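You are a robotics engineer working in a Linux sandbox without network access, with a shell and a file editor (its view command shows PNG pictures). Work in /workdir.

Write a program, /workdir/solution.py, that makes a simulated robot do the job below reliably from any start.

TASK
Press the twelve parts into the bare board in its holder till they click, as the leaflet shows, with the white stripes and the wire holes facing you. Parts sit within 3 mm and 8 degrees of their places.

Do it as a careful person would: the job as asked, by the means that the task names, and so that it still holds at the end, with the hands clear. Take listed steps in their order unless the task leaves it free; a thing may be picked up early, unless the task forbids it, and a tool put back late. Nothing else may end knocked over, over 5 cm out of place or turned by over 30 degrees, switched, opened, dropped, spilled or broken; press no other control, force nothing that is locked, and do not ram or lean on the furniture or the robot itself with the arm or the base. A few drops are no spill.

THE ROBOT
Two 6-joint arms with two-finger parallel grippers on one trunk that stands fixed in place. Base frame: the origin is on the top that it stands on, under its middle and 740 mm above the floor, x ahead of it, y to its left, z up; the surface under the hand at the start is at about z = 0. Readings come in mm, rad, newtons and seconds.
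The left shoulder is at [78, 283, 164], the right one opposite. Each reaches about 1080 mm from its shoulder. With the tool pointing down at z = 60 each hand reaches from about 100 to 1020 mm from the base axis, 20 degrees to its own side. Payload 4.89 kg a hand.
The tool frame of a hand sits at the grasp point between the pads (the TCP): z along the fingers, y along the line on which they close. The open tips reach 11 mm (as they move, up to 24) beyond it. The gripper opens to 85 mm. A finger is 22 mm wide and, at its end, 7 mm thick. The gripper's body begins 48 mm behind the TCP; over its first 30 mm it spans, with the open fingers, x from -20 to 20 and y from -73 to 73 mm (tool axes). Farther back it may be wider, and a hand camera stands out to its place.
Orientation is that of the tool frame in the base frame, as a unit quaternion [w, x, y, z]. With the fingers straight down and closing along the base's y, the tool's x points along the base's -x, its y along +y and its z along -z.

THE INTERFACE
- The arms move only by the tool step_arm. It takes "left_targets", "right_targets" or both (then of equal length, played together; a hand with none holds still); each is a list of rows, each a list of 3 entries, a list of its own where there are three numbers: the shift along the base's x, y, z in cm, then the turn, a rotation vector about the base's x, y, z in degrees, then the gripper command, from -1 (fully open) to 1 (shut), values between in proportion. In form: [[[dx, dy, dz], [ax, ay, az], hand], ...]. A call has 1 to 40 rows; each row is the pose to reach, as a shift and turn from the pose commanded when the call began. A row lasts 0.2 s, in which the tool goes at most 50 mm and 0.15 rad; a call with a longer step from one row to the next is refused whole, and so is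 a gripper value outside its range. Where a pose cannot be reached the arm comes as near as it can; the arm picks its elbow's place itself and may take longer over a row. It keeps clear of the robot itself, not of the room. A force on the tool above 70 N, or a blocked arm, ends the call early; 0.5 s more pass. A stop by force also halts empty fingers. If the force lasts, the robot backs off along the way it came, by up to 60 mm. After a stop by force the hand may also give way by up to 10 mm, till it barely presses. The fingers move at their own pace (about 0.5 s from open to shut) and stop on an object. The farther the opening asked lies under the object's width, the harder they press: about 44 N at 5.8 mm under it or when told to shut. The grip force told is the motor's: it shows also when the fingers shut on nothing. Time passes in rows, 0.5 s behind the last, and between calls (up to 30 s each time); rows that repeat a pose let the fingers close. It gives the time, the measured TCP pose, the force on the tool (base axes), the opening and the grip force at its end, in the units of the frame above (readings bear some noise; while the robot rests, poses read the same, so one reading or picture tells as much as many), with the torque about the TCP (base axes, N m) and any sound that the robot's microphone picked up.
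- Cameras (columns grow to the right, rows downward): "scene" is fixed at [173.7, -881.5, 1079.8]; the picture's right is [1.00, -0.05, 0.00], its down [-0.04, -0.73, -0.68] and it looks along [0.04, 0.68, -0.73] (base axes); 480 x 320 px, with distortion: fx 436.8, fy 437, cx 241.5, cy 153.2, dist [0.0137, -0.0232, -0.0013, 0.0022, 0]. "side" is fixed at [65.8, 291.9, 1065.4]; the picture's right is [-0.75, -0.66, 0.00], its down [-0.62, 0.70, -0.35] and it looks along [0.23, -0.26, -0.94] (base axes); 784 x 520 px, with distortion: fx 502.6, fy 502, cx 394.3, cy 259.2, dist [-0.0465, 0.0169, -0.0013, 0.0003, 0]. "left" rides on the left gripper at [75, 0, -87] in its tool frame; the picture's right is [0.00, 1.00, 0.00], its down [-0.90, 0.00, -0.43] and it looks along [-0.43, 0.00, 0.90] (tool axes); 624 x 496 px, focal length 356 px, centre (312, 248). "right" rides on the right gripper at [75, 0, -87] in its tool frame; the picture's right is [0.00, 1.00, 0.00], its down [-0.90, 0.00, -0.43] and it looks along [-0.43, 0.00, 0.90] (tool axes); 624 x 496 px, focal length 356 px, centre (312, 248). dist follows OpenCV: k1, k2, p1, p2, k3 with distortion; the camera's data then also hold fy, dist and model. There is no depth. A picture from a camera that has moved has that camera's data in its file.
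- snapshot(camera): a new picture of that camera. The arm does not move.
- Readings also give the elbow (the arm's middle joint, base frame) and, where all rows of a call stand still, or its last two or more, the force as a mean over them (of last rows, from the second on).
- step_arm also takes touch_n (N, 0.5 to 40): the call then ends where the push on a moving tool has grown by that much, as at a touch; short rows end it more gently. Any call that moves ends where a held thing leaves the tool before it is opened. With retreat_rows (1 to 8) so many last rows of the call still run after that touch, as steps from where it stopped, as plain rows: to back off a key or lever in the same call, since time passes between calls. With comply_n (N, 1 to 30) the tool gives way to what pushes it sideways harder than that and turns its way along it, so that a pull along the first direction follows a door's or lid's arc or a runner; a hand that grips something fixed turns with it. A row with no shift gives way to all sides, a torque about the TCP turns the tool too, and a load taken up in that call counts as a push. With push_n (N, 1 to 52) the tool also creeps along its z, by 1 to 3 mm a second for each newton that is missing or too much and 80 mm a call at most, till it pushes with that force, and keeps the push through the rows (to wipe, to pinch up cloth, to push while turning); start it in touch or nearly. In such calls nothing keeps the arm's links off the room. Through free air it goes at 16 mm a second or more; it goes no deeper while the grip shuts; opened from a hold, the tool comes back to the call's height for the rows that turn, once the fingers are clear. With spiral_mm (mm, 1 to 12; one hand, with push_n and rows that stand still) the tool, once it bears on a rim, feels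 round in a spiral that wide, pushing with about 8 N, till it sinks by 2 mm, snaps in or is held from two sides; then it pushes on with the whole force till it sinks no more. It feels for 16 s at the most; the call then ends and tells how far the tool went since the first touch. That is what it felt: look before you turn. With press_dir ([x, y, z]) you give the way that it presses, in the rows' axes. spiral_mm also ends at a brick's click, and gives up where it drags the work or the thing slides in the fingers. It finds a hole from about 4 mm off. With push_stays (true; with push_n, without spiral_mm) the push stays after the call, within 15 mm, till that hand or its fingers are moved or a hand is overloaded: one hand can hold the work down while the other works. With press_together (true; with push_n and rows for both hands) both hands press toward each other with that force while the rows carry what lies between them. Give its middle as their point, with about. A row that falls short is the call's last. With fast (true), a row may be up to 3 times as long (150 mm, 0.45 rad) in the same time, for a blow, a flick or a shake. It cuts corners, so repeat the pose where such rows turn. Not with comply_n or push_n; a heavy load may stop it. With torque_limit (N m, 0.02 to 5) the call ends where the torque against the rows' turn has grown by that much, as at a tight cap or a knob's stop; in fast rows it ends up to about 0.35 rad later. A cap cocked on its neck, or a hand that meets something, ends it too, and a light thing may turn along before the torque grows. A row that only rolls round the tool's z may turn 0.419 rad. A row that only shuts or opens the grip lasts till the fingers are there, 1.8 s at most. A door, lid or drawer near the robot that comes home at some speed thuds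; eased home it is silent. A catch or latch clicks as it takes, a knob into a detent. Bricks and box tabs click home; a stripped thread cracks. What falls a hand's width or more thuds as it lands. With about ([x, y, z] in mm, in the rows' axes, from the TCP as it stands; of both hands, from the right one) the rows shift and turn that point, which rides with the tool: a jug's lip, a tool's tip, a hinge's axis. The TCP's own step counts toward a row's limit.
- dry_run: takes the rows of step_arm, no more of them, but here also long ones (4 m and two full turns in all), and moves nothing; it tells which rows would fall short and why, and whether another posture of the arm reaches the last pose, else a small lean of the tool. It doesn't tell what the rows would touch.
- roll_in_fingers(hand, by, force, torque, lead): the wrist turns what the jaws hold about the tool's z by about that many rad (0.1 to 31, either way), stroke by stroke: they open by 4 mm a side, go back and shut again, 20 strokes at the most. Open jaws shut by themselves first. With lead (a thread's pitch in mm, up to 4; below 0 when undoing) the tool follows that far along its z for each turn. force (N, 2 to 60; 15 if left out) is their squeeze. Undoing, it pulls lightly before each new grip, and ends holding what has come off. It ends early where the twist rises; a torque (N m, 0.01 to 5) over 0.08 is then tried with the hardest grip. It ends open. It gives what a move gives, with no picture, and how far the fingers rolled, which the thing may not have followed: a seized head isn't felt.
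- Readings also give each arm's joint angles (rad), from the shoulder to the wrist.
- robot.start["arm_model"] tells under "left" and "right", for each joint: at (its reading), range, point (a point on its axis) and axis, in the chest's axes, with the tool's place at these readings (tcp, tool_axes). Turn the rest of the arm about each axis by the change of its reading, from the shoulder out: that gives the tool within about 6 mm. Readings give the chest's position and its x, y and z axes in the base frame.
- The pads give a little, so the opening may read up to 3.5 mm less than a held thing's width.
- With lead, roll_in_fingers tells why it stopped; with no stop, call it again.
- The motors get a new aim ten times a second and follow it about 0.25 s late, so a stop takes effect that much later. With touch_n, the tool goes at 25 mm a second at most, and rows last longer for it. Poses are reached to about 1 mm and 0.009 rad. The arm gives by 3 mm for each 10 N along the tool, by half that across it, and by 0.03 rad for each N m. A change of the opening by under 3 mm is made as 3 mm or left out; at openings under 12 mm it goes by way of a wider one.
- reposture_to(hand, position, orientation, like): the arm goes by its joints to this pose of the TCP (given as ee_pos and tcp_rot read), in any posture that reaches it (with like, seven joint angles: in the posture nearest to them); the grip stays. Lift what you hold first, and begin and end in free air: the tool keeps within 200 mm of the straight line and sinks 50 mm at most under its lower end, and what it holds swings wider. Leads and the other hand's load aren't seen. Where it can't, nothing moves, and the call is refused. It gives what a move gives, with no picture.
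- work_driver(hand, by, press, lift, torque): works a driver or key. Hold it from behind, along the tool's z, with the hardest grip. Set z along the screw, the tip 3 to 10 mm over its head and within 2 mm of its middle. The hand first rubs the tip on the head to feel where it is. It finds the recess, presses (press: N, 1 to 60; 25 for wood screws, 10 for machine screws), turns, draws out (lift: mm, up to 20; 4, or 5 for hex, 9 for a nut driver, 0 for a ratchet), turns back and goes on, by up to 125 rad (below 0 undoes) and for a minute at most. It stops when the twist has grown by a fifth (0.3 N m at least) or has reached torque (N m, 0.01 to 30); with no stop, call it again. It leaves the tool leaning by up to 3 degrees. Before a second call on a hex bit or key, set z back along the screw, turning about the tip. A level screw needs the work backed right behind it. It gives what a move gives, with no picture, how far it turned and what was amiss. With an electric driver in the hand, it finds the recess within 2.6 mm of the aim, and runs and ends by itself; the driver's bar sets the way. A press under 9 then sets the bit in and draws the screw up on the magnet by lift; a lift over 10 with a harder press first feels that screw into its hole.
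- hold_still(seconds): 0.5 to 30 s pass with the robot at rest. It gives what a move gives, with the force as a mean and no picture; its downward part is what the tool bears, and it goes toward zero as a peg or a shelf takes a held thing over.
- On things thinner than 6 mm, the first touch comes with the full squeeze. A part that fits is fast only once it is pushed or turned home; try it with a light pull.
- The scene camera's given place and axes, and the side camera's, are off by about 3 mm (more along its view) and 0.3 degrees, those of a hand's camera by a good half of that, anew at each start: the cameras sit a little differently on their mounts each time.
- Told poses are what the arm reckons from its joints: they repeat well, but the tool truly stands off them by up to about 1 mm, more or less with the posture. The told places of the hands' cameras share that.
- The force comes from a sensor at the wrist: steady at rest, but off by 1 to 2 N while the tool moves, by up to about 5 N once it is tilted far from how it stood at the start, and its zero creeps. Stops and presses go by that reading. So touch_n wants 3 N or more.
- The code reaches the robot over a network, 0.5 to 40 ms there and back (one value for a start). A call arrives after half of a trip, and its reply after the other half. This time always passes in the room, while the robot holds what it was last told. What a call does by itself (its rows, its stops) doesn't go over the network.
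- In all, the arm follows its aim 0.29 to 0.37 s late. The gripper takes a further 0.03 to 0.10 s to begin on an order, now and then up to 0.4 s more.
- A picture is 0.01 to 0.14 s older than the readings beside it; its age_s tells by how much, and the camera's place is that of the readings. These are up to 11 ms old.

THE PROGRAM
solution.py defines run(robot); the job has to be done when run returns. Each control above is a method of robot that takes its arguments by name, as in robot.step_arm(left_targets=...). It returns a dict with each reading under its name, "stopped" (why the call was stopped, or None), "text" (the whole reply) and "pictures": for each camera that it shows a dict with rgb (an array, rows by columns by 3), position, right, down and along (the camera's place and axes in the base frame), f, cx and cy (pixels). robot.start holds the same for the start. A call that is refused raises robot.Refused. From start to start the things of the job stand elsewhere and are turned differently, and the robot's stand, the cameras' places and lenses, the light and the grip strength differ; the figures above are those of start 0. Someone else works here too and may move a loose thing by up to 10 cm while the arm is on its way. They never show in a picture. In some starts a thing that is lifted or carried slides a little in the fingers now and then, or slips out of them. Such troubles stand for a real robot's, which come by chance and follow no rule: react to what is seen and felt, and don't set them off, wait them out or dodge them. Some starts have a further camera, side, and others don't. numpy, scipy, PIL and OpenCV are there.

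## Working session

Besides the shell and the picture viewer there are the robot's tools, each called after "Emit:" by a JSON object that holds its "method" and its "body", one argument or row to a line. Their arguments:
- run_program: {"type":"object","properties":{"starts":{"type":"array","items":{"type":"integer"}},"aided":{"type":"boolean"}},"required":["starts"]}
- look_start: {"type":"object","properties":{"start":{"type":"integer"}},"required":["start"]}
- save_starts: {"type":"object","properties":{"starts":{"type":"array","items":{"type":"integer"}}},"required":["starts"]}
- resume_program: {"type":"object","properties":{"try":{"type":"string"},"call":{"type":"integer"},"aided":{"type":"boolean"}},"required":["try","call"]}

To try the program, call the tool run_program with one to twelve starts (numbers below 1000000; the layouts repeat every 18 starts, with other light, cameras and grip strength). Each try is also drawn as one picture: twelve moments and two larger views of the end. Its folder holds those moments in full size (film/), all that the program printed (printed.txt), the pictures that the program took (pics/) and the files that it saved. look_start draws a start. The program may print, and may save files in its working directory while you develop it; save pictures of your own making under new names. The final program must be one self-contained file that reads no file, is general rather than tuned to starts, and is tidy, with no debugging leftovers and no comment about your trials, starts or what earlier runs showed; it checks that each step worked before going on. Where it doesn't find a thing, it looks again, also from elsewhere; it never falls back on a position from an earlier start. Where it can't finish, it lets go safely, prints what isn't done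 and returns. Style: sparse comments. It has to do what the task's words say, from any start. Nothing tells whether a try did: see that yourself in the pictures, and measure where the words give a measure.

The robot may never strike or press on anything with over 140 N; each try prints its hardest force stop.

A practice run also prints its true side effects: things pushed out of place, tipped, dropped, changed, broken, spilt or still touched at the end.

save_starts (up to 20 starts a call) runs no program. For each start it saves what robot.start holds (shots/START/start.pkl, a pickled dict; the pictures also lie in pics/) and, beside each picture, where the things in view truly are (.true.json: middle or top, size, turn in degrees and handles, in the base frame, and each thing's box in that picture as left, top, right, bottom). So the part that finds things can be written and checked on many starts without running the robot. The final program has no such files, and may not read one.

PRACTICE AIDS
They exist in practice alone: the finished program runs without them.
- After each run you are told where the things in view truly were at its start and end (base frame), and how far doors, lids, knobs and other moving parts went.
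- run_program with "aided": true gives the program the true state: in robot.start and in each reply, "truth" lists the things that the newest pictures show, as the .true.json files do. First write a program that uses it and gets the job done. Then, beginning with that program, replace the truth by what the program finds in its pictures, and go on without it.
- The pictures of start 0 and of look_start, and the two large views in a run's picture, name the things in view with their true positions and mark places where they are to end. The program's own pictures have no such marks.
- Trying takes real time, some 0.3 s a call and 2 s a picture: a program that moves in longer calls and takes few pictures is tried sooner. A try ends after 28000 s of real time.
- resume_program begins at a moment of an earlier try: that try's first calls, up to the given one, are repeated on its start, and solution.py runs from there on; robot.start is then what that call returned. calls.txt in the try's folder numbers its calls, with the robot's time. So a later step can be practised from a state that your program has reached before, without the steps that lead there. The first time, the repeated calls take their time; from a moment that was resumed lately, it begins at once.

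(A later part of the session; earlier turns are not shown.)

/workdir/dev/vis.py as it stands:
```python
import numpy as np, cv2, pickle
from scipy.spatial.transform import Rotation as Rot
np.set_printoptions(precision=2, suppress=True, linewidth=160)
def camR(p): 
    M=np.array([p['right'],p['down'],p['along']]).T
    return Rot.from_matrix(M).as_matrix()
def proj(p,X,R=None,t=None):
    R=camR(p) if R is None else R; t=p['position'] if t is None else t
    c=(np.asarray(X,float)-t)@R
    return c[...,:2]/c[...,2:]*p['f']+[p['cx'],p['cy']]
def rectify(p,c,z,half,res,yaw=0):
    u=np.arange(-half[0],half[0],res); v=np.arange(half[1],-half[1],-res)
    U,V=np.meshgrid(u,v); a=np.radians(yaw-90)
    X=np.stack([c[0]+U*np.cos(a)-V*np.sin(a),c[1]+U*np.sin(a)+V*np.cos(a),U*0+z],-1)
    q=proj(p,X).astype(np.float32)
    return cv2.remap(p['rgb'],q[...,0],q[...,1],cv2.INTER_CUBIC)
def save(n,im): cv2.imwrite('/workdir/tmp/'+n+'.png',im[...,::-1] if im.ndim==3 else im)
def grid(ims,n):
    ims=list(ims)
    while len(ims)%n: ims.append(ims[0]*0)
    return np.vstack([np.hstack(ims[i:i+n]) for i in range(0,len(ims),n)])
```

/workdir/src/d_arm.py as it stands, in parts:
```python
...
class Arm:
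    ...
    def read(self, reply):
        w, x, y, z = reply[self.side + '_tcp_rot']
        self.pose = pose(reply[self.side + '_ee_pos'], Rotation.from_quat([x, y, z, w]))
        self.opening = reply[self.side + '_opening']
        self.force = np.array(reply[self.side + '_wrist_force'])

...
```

View /workdir/tmp/a.png

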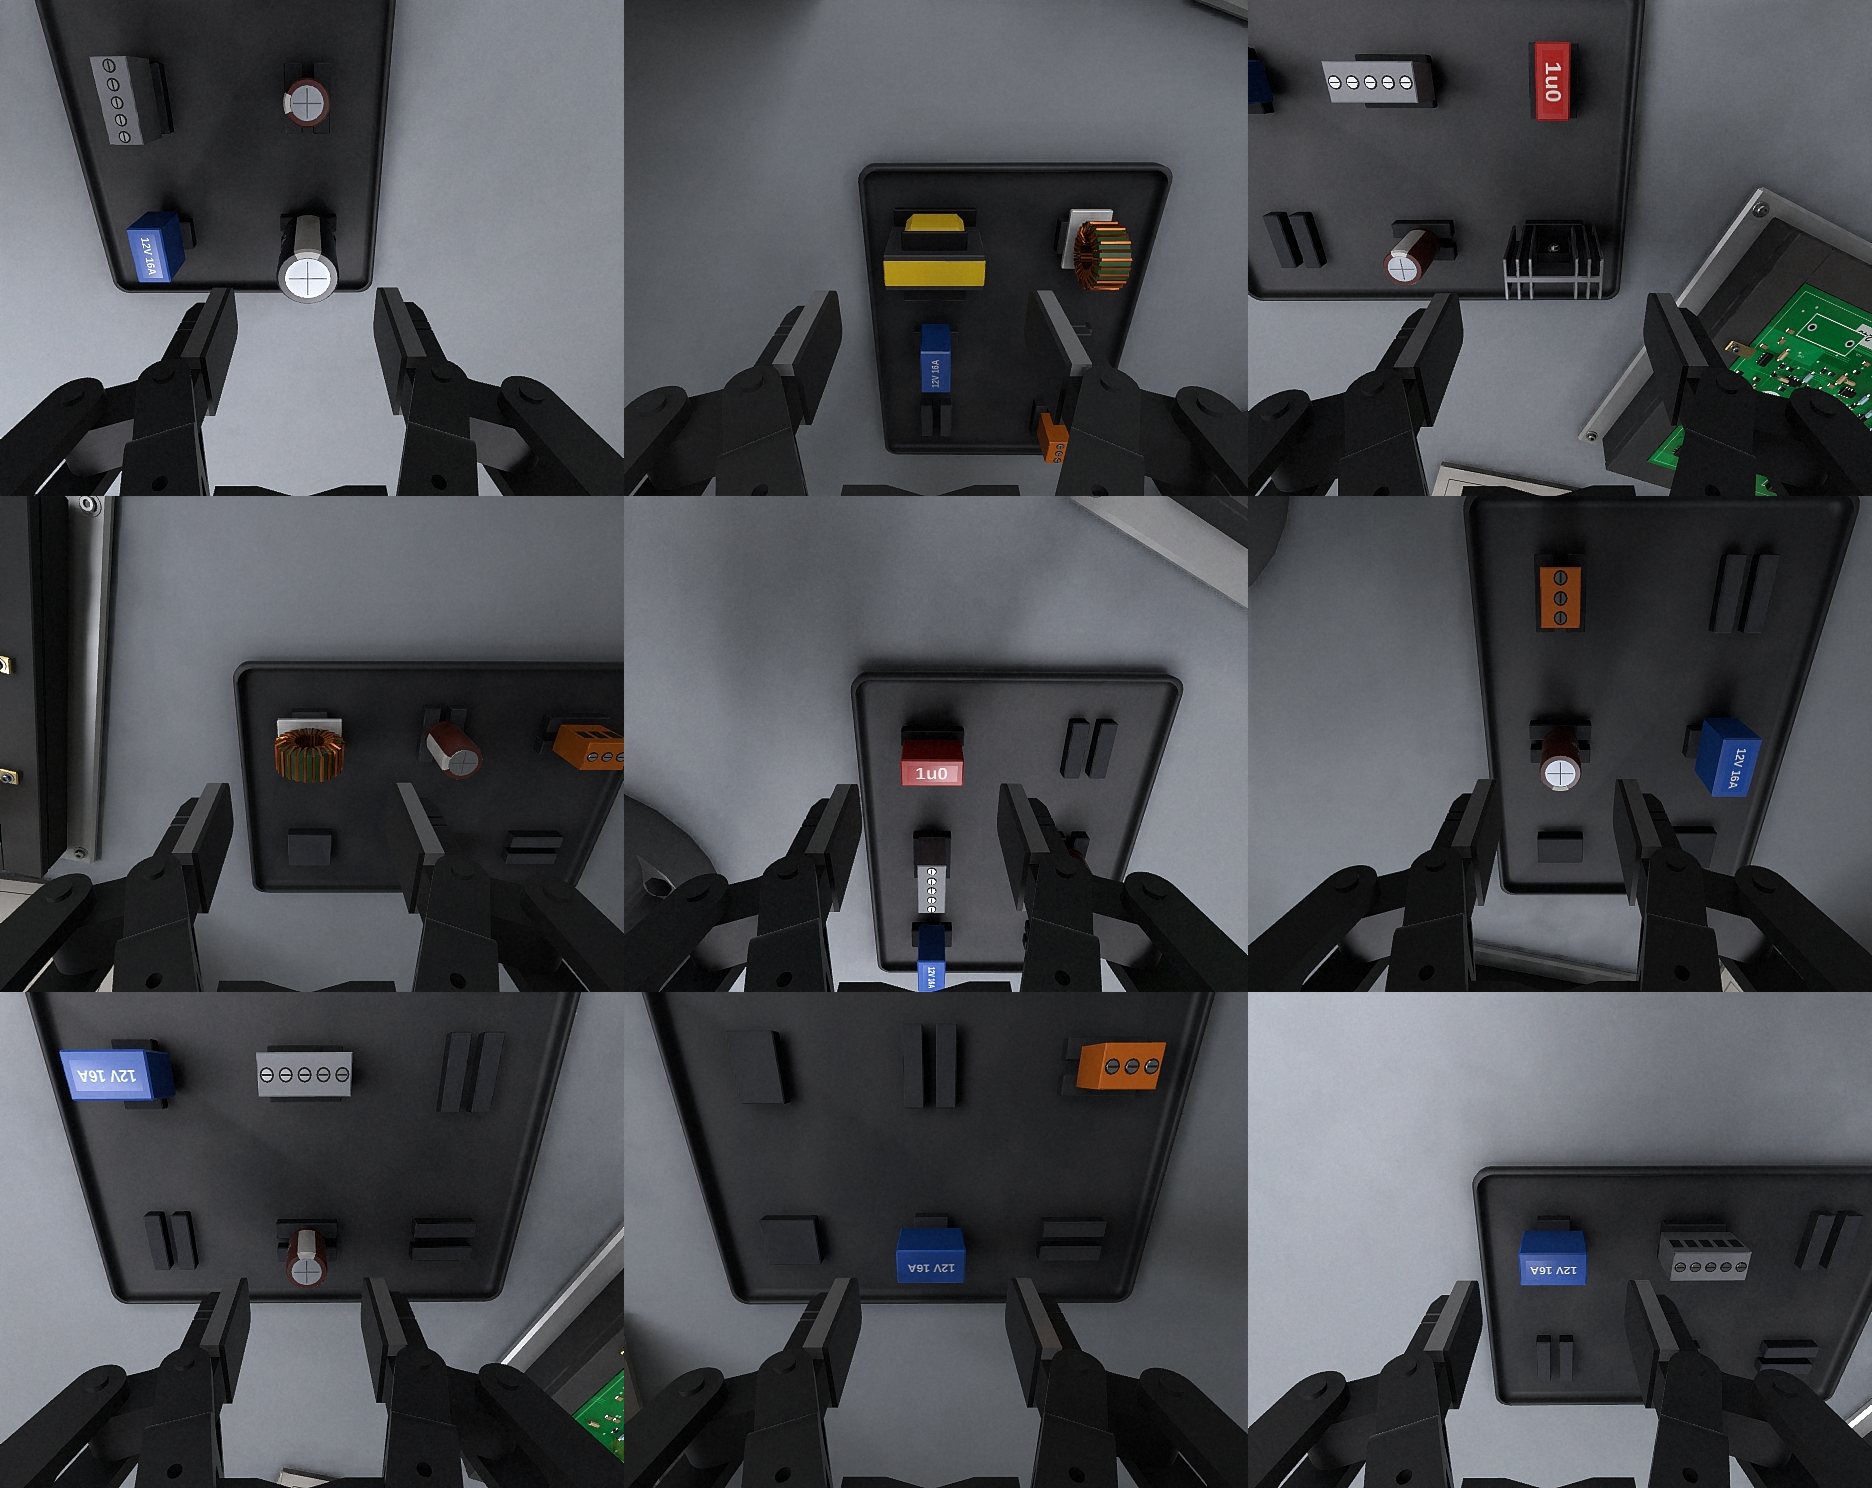

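```bash
cd /workdir && df -h . | tail -1 && ls runs/005_start3 runs/005_start3/pics | head -30 && cat runs/005_start3/printed.txt | tail -30 && python - <<'E'
import pickle
L=pickle.load(open('runs/004_start8/log.pkl','rb'))
for l in L[-3:]:
    print(l['tag']); 
    for t in l['truth']: print('  ',t)
E
cat shots/3/pics/*side.true.json | head -60
```

```text
/dev/vda        252G  1.8G   80G   3% /
runs/005_start3:
cal.pkl
calls.txt
film
film.png
log.pkl
pics
printed.txt
solution.py

runs/005_start3/pics:
000_left.json
000_left.png
000_right.json
000_right.png
000_scene.json
000_scene.png
000_side.json
000_side.png
011_right.json
011_right.png
014_right.json
014_right.png
016_right.json
016_right.png
019_right.json
019_right.png
023_left.json
023_left.png
025_left.json
[-2.22  0.62  9.2 ] [-1.3, -0.7, 2.0] [0.07, -0.08, 0.01] 4.300000000000011
== brown right (0, 0, 12)
  !! stopped in row 3 (right hand): it sank and bears again, or is held from two sides; the commanded pose is now the measured one ['the right tool went since the first touch: [-2.3, 0.2, -4.8]', 'heard: snap', 'stopped in row 3 (right hand): it sank and bears again, or is held from two sides; the commanded pose is now the measured one']
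[-2.17  0.38 -0.1 ] [1.5, -0.5, 0.9] [0.07, 0.11, 0.03] 13.599999999999994
== relay left (0, -3, 0)
  !! stopped in row 3 (left hand): it sank and bears again, or is held from two sides; the commanded pose is now the measured one ['the left tool went since the first touch: [1.5, 0.4, -4.4]', 'heard: snap', 'stopped in row 3 (left hand): it sank and bears again, or is held from two sides; the commanded pose is now the measured one']
[ 1.86  0.4  -0.1 ] [-0.4, 0.3, 1.7] [-0.09, -0.09, 0.01] 4.800000000000011
== relay right (0, 0, 4)
  !! None ["right hand out of reach, approached as far as the arm can: row 2 (row 2: the arm would meet the robot's body; short by 10.0 mm and 0.0 rad)"]
  !! None ["right hand out of reach, approached as far as the arm can: row 1 (row 1: the arm would meet the robot's body; short by 22.0 mm and 0.0 rad)"]
  !! stopped in row 3 (right hand): the force on the tool passed its limit at 70 N (the readings are from after the stop); the commanded pose is now the measured one ['the right tool went since the first touch: [0.7, -3.8, 0.0]', 'stops so far: 1, the hardest at 70 N', 'stopped in row 3 (right hand): the force on the tool passed its limit at 70 N (the readings are from after the stop); the commanded pose is now the measured one']
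[ 0.27 -3.89 -8.  ] [0.2, 0.5, 1.4] [0.01, 0.04, 0.0] 9.899999999999977
  !! None ['stops so far: 1, the hardest at 70 N']
  !! None ['stops so far: 1, the hardest at 70 N']
  !! None ['stops so far: 1, the hardest at 70 N']
== grey right (1, 0, 180)
  !! None ['stops so far: 1, the hardest at 70 N']
  !! None ["right hand out of reach, approached as far as the arm can: row 2 (row 2: the arm would meet the robot's body; short by 11.0 mm and 0.0 rad)", 'stops so far: 1, the hardest at 70 N']
  !! None ["right hand out of reach, approached as far as the arm can: row 1 (row 1: the arm would meet the robot's body; short by 12.0 mm and 0.0 rad)", 'stops so far: 1, the hardest at 70 N']
  !! None ["right hand out of reach, approached as far as the arm can: row 1 (row 1: the arm would meet the robot's body; short by 23.0 mm and 0.0 rad)", 'stops so far: 1, the hardest at 70 N']
  !! None ['stops so far: 1, the hardest at 70 N']
  !! None ['stops so far: 1, the hardest at 70 N']
  !! None ["right hand out of reach, approached as far as the arm can: row 11 (row 11: the arm would meet the robot's body; short by 0.0 mm and 0.105 rad)", 'stops so far: 1, the hardest at 70 N']
  !! None ["right hand out of reach, approached as far as the arm can: row 1 (row 1: the arm would meet the robot's body; short by 5.0 mm and 0.14 rad)", 'stops so far: 1, the hardest at 70 N']
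  !! None ["right hand out of reach, approached as far as the arm can: row 1 (row 1: the arm would meet the robot's body; short by 5.0 mm and 0.14 rad)", 'stops so far: 1, the hardest at 70 N']
  !! stopped in row 3 (right hand): the arm was blocked (forearm on something outside); the commanded pose is now the measured one ['the right forearm leant on something, up to 73 N', 'hardest press of base, trunk or arm so far: 69 N', 'stops so far: 2, the hardest at 70 N', 'stopped in row 3 (right hand): the arm was blocked (forearm on something outside); the commanded pose is now the measured one']
[47.73  7.21 62.6 ] [2.1, 1.3, 1.8] [-0.22, 0.34, -0.03] 6.099999999999966
  !! stopped in row 2 (right hand): the arm was blocked (forearm on something outside); the commanded pose is now the measured one ["right hand out of reach, approached as far as the arm can: row 1 (row 1: the arm would meet the robot's body; short by 0.0 mm and 0.052 rad)", 'the right forearm leant on something, up to 40 N', 'hardest press of base, trunk or arm so far: 69 N', 'stops so far: 3, the hardest at 70 N', 'stopped in row 2 (right hand): the arm was blocked (forearm on something outside); the commanded pose is now the measured one']
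  !! None ["right hand out of reach, approached as far as the arm can: row 1 (row 1: the arm would meet the robot's body; short by 4.0 mm and 0.14 rad)", 'the right forearm leant on something, up to 6 N', 'hardest press of base, trunk or arm so far: 69 N', 'stops so far: 3, the hardest at 70 N']
  !! None ['the right forearm leant on something, up to 6 N', 'hardest press of base, trunk or arm so far: 69 N', 'stops so far: 3, the hardest at 70 N']
hover grey
   {'name': 'black capacitor', 'centre': [358.0, 110.0, 50.0], 'size': [27.0, 27.0, 49.0], 'yaw': -90.0, 'tilt': 0, 'foot_top_z': [26.0, 75.0]}
   {'name': 'black capacitor', 'centre': [384.0, -19.0, 43.0], 'size': [27.0, 27.0, 49.0], 'yaw': -44.0, 'tilt': 91, 'foot_top_z': [24.0, 62.0]}
   {'name': 'yellow transformer', 'centre': [356.0, 12.0, 46.0], 'size': [42.0, 34.0, 40.0], 'yaw': -90.0, 'tilt': 0, 'foot_top_z': [26.0, 66.0]}
   {'name': 'heat sink', 'centre': [358.0, -61.0, 40.0], 'size': [42.0, 20.0, 42.0], 'yaw': -59.0, 'tilt': 90, 'foot_top_z': [30.0, 50.0]}
   {'name': 'copper choke', 'centre': [307.0, 103.0, 50.0], 'size': [32.0, 20.0, 40.0], 'yaw': -90.0, 'tilt': 0, 'foot_top_z': [30.0, 70.0]}
   {'name': 'red film capacitor', 'centre': [306.0, 50.0, 38.0], 'size': [27.0, 13.0, 26.0], 'yaw': -89.0, 'tilt': 0, 'foot_top_z': [26.0, 51.0]}
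   {'name': 'brown capacitor', 'centre': [354.0, 82.0, 46.0], 'size': [18.0, 18.0, 32.0], 'yaw': 158.0, 'tilt': 180, 'foot_top_z': [30.0, 63.0]}
   {'name': 'brown capacitor', 'centre': [310.0, -60.0, 42.0], 'size': [18.0, 18.0, 32.0], 'yaw': -90.0, 'tilt': 0, 'foot_top_z': [26.0, 58.0]}
   {'name': 'blue relay', 'centre': [258.0, 50.0, 40.0], 'size': [29.0, 16.0, 28.0], 'yaw': -90.0, 'tilt': 0, 'foot_top_z': [26.0, 54.0]}
   {'name': 'blue relay', 'centre': [259.0, -1.0, 44.0], 'size': [29.0, 16.0, 28.0], 'yaw': -90.0, 'tilt': 0, 'foot_top_z': [30.0, 59.0]}
   {'name': 'orange terminal block', 'centre': [240.0, 370.0, 20.0], 'size': [20.0, 14.0, 26.0], 'yaw': -65.0, 'tilt': 0, 'foot_top_z': [7.0, 33.0]}
   {'name': 'grey terminal block', 'centre': [255.0, -60.0, 47.0], 'size': [33.0, 14.0, 26.0], 'yaw': -90.0, 'tilt': 0, 'foot_top_z': [34.0, 60.0]}
   {'name': 'right parts tray', 'centre': [325.0, -280.0, 6.0], 'size': [210.0, 150.0, 11.0], 'yaw': -78.0, 'tilt': 0, 'foot_top_z': [0.0, 11.0]}
   {'name': 'leaflet', 'centre': [577.0, 1.0, 133.0], 'size': [420.0, 193.0, 265.0], 'yaw': -91.0, 'tilt': 0, 'foot_top_z': [0.0, 265.0]}
   {'name': 'left parts tray', 'centre': [303.0, 324.0, 6.0], 'size': [210.0, 150.0, 11.0], 'yaw': -65.0, 'tilt': 0, 'foot_top_z': [0.0, 11.0]}
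in grey
   {'name': 'black capacitor', 'centre': [358.0, 110.0, 50.0], 'size': [27.0, 27.0, 49.0], 'yaw': -90.0, 'tilt': 0, 'foot_top_z': [26.0, 75.0]}
   {'name': 'black capacitor', 'centre': [384.0, -19.0, 43.0], 'size': [27.0, 27.0, 49.0], 'yaw': -44.0, 'tilt': 91, 'foot_top_z': [24.0, 62.0]}
   {'name': 'yellow transformer', 'centre': [356.0, 12.0, 46.0], 'size': [42.0, 34.0, 40.0], 'yaw': -90.0, 'tilt': 0, 'foot_top_z': [26.0, 66.0]}
   {'name': 'heat sink', 'centre': [358.0, -61.0, 40.0], 'size': [42.0, 20.0, 42.0], 'yaw': -59.0, 'tilt': 90, 'foot_top_z': [30.0, 50.0]}
   {'name': 'copper choke', 'centre': [307.0, 103.0, 50.0], 'size': [32.0, 20.0, 40.0], 'yaw': -90.0, 'tilt': 0, 'foot_top_z': [30.0, 70.0]}
   {'name': 'red film capacitor', 'centre': [306.0, 50.0, 38.0], 'size': [27.0, 13.0, 26.0], 'yaw': -89.0, 'tilt': 0, 'foot_top_z': [26.0, 51.0]}
   {'name': 'brown capacitor', 'centre': [354.0, 82.0, 46.0], 'size': [18.0, 18.0, 32.0], 'yaw': 158.0, 'tilt': 180, 'foot_top_z': [30.0, 63.0]}
   {'name': 'brown capacitor', 'centre': [310.0, -60.0, 42.0], 'size': [18.0, 18.0, 32.0], 'yaw': -90.0, 'tilt': 0, 'foot_top_z': [26.0, 58.0]}
   {'name': 'blue relay', 'centre': [258.0, 50.0, 40.0], 'size': [29.0, 16.0, 28.0], 'yaw': -90.0, 'tilt': 0, 'foot_top_z': [26.0, 54.0]}
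   {'name': 'blue relay', 'centre': [259.0, -1.0, 44.0], 'size': [29.0, 16.0, 28.0], 'yaw': -90.0, 'tilt': 0, 'foot_top_z': [30.0, 59.0]}
   {'name': 'orange terminal block', 'centre': [240.0, 370.0, 20.0], 'size': [20.0, 14.0, 26.0], 'yaw': -65.0, 'tilt': 0, 'foot_top_z': [7.0, 33.0]}
   {'name': 'grey terminal block', 'centre': [254.0, -60.0, 39.0], 'size': [33.0, 14.0, 26.0], 'yaw': -90.0, 'tilt': 0, 'foot_top_z': [26.0, 52.0]}
   {'name': 'right parts tray', 'centre': [325.0, -280.0, 6.0], 'size': [210.0, 150.0, 11.0], 'yaw': -78.0, 'tilt': 0, 'foot_top_z': [0.0, 11.0]}
   {'name': 'leaflet', 'centre': [577.0, 1.0, 133.0], 'size': [420.0, 193.0, 265.0], 'yaw': -91.0, 'tilt': 0, 'foot_top_z': [0.0, 265.0]}
   {'name': 'left parts tray', 'centre': [303.0, 324.0, 6.0], 'size': [210.0, 150.0, 11.0], 'yaw': -65.0, 'tilt': 0, 'foot_top_z': [0.0, 11.0]}
after grey
   {'name': 'black capacitor', 'centre': [358.0, 110.0, 50.0], 'size': [27.0, 27.0, 49.0], 'yaw': -90.0, 'tilt': 0, 'foot_top_z': [26.0, 75.0]}
   {'name': 'black capacitor', 'centre': [384.0, -19.0, 43.0], 'size': [27.0, 27.0, 49.0], 'yaw': -44.0, 'tilt': 91, 'foot_top_z': [24.0, 62.0]}
   {'name': 'yellow transformer', 'centre': [356.0, 12.0, 46.0], 'size': [42.0, 34.0, 40.0], 'yaw': -90.0, 'tilt': 0, 'foot_top_z': [26.0, 66.0]}
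   {'name': 'heat sink', 'centre': [358.0, -61.0, 40.0], 'size': [42.0, 20.0, 42.0], 'yaw': -59.0, 'tilt': 90, 'foot_top_z': [30.0, 50.0]}
   {'name': 'copper choke', 'centre': [307.0, 103.0, 50.0], 'size': [32.0, 20.0, 40.0], 'yaw': -90.0, 'tilt': 0, 'foot_top_z': [30.0, 70.0]}
   {'name': 'red film capacitor', 'centre': [306.0, 50.0, 38.0], 'size': [27.0, 13.0, 26.0], 'yaw': -89.0, 'tilt': 0, 'foot_top_z': [26.0, 51.0]}
   {'name': 'brown capacitor', 'centre': [354.0, 82.0, 46.0], 'size': [18.0, 18.0, 32.0], 'yaw': 158.0, 'tilt': 180, 'foot_top_z': [30.0, 63.0]}
   {'name': 'brown capacitor', 'centre': [310.0, -60.0, 42.0], 'size': [18.0, 18.0, 32.0], 'yaw': -90.0, 'tilt': 0, 'foot_top_z': [26.0, 58.0]}
   {'name': 'blue relay', 'centre': [258.0, 50.0, 40.0], 'size': [29.0, 16.0, 28.0], 'yaw': -90.0, 'tilt': 0, 'foot_top_z': [26.0, 54.0]}
   {'name': 'blue relay', 'centre': [259.0, -1.0, 44.0], 'size': [29.0, 16.0, 28.0], 'yaw': -90.0, 'tilt': 0, 'foot_top_z': [30.0, 59.0]}
   {'name': 'orange terminal block', 'centre': [240.0, 370.0, 20.0], 'size': [20.0, 14.0, 26.0], 'yaw': -65.0, 'tilt': 0, 'foot_top_z': [7.0, 33.0]}
   {'name': 'grey terminal block', 'centre': [254.0, -60.0, 39.0], 'size': [33.0, 14.0, 26.0], 'yaw': -90.0, 'tilt': 0, 'foot_top_z': [26.0, 52.0]}
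   {'name': 'right parts tray', 'centre': [325.0, -280.0, 6.0], 'size': [210.0, 150.0, 11.0], 'yaw': -78.0, 'tilt': 0, 'foot_top_z': [0.0, 11.0]}
   {'name': 'leaflet', 'centre': [577.0, 1.0, 133.0], 'size': [420.0, 193.0, 265.0], 'yaw': -91.0, 'tilt': 0, 'foot_top_z': [0.0, 265.0]}
   {'name': 'left parts tray', 'centre': [303.0, 324.0, 6.0], 'size': [210.0, 150.0, 11.0], 'yaw': -65.0, 'tilt': 0, 'foot_top_z': [0.0, 11.0]}
{"time_s": 0.0, "things": [{"name": "black capacitor", "centre": [320.0, 428.0, 31.0], "size": [27.0, 27.0, 49.0], "yaw": -73.0, "tilt": 0, "foot_top_z": [7.0, 56.0], "box": [162, 368, 185, 387]}, {"name": "black capacitor", "centre": [333.0, -336.0, 31.0], "size": [27.0, 27.0, 49.0], "yaw": -155.0, "tilt": 0, "foot_top_z": [7.0, 56.0], "box": [517, 227, 535, 247]}, {"name": "yellow transformer", "centre": [359.0, 298.0, 27.0], "size": [42.0, 34.0, 40.0], "yaw": 17.0, "tilt": 0, "foot_top_z": [7.0, 47.0], "box": [222, 323, 249, 351]}, {"name": "heat sink", "centre": [275.0, -213.0, 28.0], "size": [42.0, 20.0, 42.0], "yaw": -65.0, "tilt": 0, "foot_top_z": [7.0, 49.0], "box": [475, 268, 497, 294]}, {"name": "copper choke", "centre": [286.0, 276.0, 26.0], "size": [32.0, 20.0, 40.0], "yaw": -73.0, "tilt": 0, "foot_top_z": [7.0, 46.0], "box": [246, 357, 267, 376]}, {"name": "red film capacitor", "centre": [207.0, -245.0, 19.0], "size": [27.0, 13.0, 26.0], "yaw": 25.0, "tilt": 0, "foot_top_z": [7.0, 32.0], "box": [506, 298, 522, 314]}, {"name": "brown capacitor", "centre": [266.0, 341.0, 23.0], "size": [18.0, 18.0, 32.0], "yaw": 17.0, "tilt": 0, "foot_top_z": [7.0, 39.0], "box": [219, 382, 232, 394]}, {"name": "brown capacitor", "centre": [304.0, -274.0, 23.0], "size": [18.0, 18.0, 32.0], "yaw": -65.0, "tilt": 0, "foot_top_z": [7.0, 39.0], "box": [500, 253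, 511, 267]}, {"name": "blue relay", "centre": [339.0, 363.0, 21.0], "size": [29.0, 16.0, 28.0], "yaw": -73.0, "tilt": 0, "foot_top_z": [7.0, 35.0], "box": [196, 349, 216, 367]}, {"name": "blue relay", "centre": [264.0, -368.0, 21.0], "size": [29.0, 16.0, 28.0], "yaw": -65.0, "tilt": 0, "foot_top_z": [7.0, 35.0], "box": [545, 252, 562, 270]}, {"name": "orange terminal block", "centre": [247.0, 407.0, 20.0], "size": [20.0, 14.0, 26.0], "yaw": -73.0, "tilt": 0, "foot_top_z": [7.0, 33.0], "box": [188, 403, 205, 418]}, {"name": "grey terminal block", "centre": [235.0, -307.0, 20.0], "size": [33.0, 14.0, 26.0], "yaw": -65.0, "tilt": 0, "foot_top_z": [7.0, 33.0], "box": [526, 273, 543, 293]}, {"name": "leaflet", "centre": [554.0, 8.0, 133.0], "size": [420.0, 193.0, 265.0], "yaw": -83.0, "tilt": 0, "foot_top_z": [0.0, 265.0], "box": [206, 91, 442, 291]}, {"name": "left parts tray", "centre": [303.0, 352.0, 6.0], "size": [210.0, 150.0, 11.0], "yaw": -73.0, "tilt": 0, "foot_top_z": [0.0, 11.0], "box": [154, 315, 283, 436]}, {"name": "right parts tray", "centre": [270.0, -291.0, 6.0], "size": [210.0, 150.0, 11.0], "yaw": -65.0, "tilt": 0, "foot_top_z": [0.0, 11.0], "box": [460, 222, 574, 332]}]}
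```

```bash
cd /workdir && cat > tmp/v.py <<'E'
exec(open('dev/vis.py').read())
ims=[]
for s in (1,6,10,11,14,17):
    d=pickle.load(open(f'shots/{s}/start.pkl','rb'))
    ims.append(cv2.resize(d['pictures']['scene']['rgb'],None,fx=1.4,fy=1.4,interpolation=cv2.INTER_CUBIC))
    print(s,d['left_ee_pos'],d['right_ee_pos'],d['pictures']['scene']['position'],list(d['pictures']))
save('a',grid(ims,3))
E
python tmp/v.py
```

```text
1 [553.3, 89.2, 325.3] [448.5, -419.6, 259.0] [ -453.7 -1382.3   993.5] ['scene', 'right', 'left', 'side']
6 [151.0, 656.5, 327.4] [561.4, -3.1, 302.8] [-103.5    9.6  839.2] ['scene', 'right', 'left', 'side']
10 [349.9, 486.7, 311.0] [386.3, 35.2, 315.9] [  50.2 -681.4  639.1] ['scene', 'right', 'left', 'side']
11 [471.4, -57.3, 257.1] [208.0, -914.6, 326.3] [  586.6 -1065.8   879.2] ['scene', 'right', 'left', 'side']
14 [467.3, 446.0, 261.6] [561.0, 9.8, 315.0] [-279.7 -679.8 1044.6] ['scene', 'right', 'left', 'side']
17 [175.0, 804.0, 347.7] [474.6, 8.1, 257.9] [ 625.8  682.1 1014.8] ['scene', 'right', 'left', 'side']
```

View /workdir/tmp/a.png

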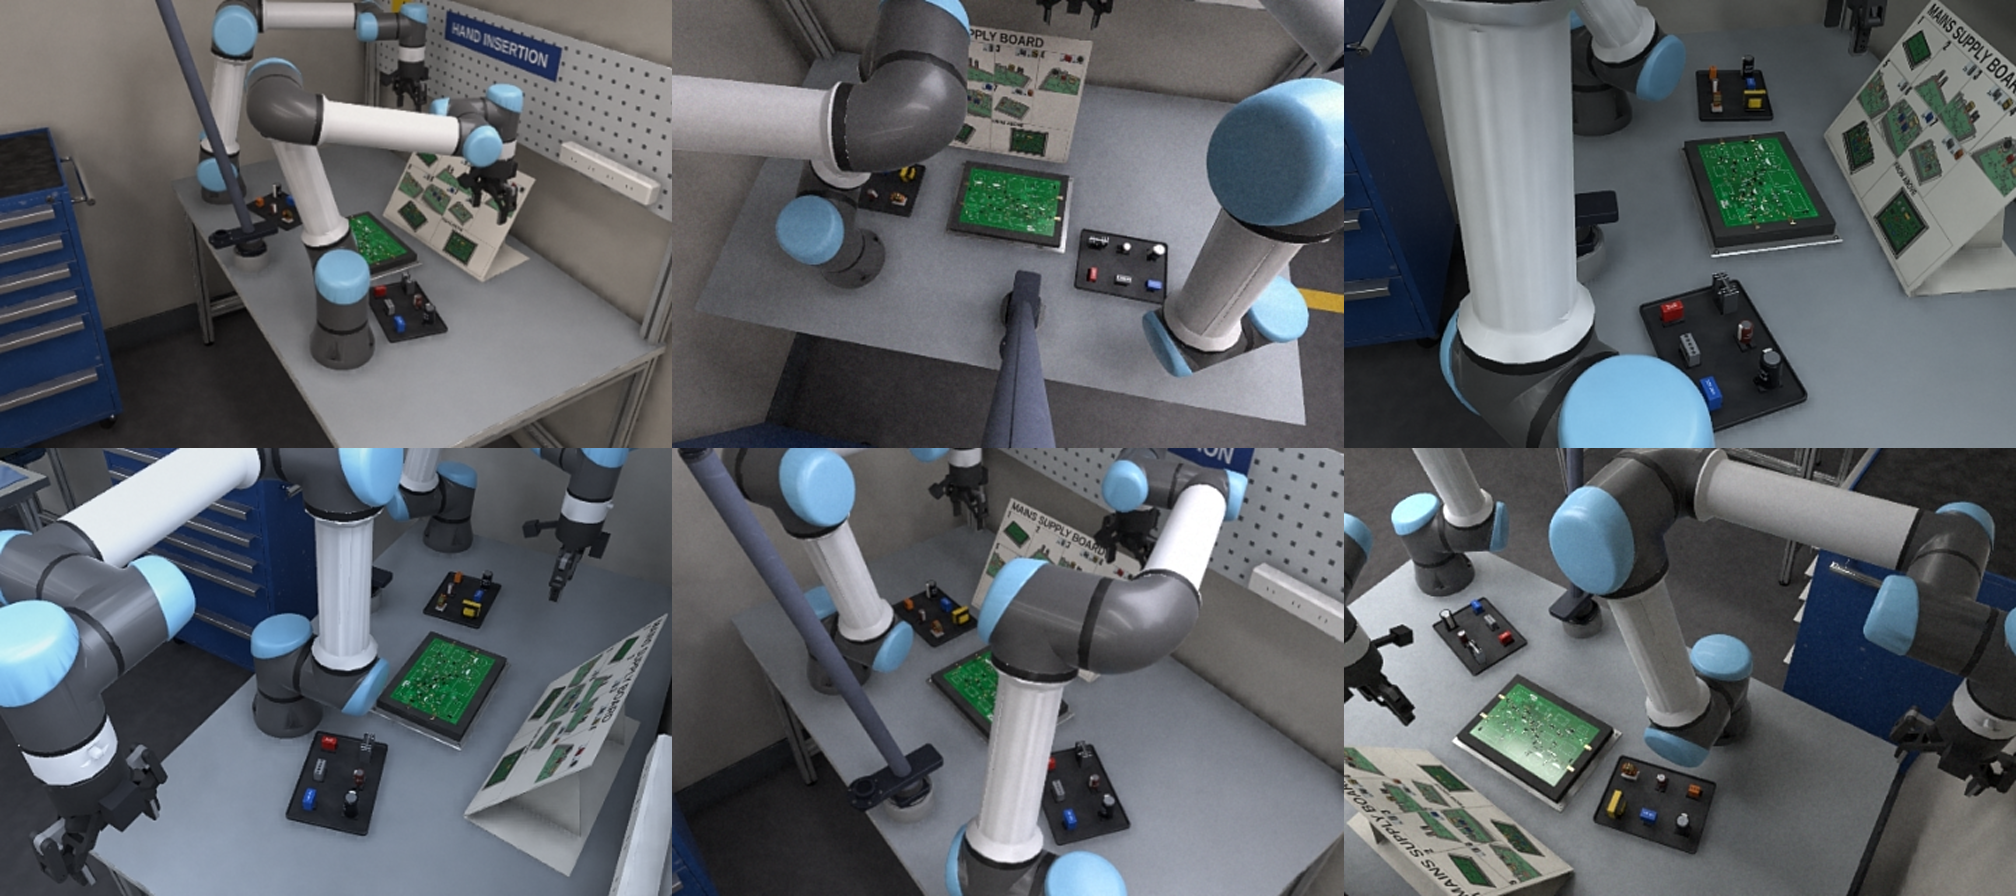

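```bash
cd /workdir && cat > tmp/v.py <<'E'
exec(open('dev/vis.py').read())
ims=[]
for s,cam in ((1,'scene'),(6,'scene'),(14,'scene'),(17,'scene'),(11,'scene'),(0,'side')):
    d=pickle.load(open(f'shots/{s}/start.pkl','rb')); p=d['pictures'][cam]
    k=672/p['rgb'].shape[1]
    im=cv2.resize(p['rgb'],(672,448),interpolation=cv2.INTER_CUBIC)
    def L(a,b,c):
        X=np.linspace(a,b,60); ok=(X-p['position'])@np.array(p['along'])>50
        for q in proj(p,X[ok])*k: cv2.circle(im,tuple(int(v) for v in np.clip(q,-1e4,1e4)),1,c,-1)
    L([0,0,0],[0,0,900],(255,0,0))
    for a,b in (([-60,-40],[80,-40]),([80,-40],[80,40]),([80,40],[-60,40])): L([*a,70],[*b,70],(255,255,0))
    for a,b in (([-100,-750],[700,-750]),([700,-750],[700,750]),([700,750],[-100,750]),([-100,750],[-100,-750])): L([*a,0],[*b,0],(0,255,0))
    ims.append(im)
save('a',grid(ims,3))
E
python tmp/v.py
```

```text
(no output)
```

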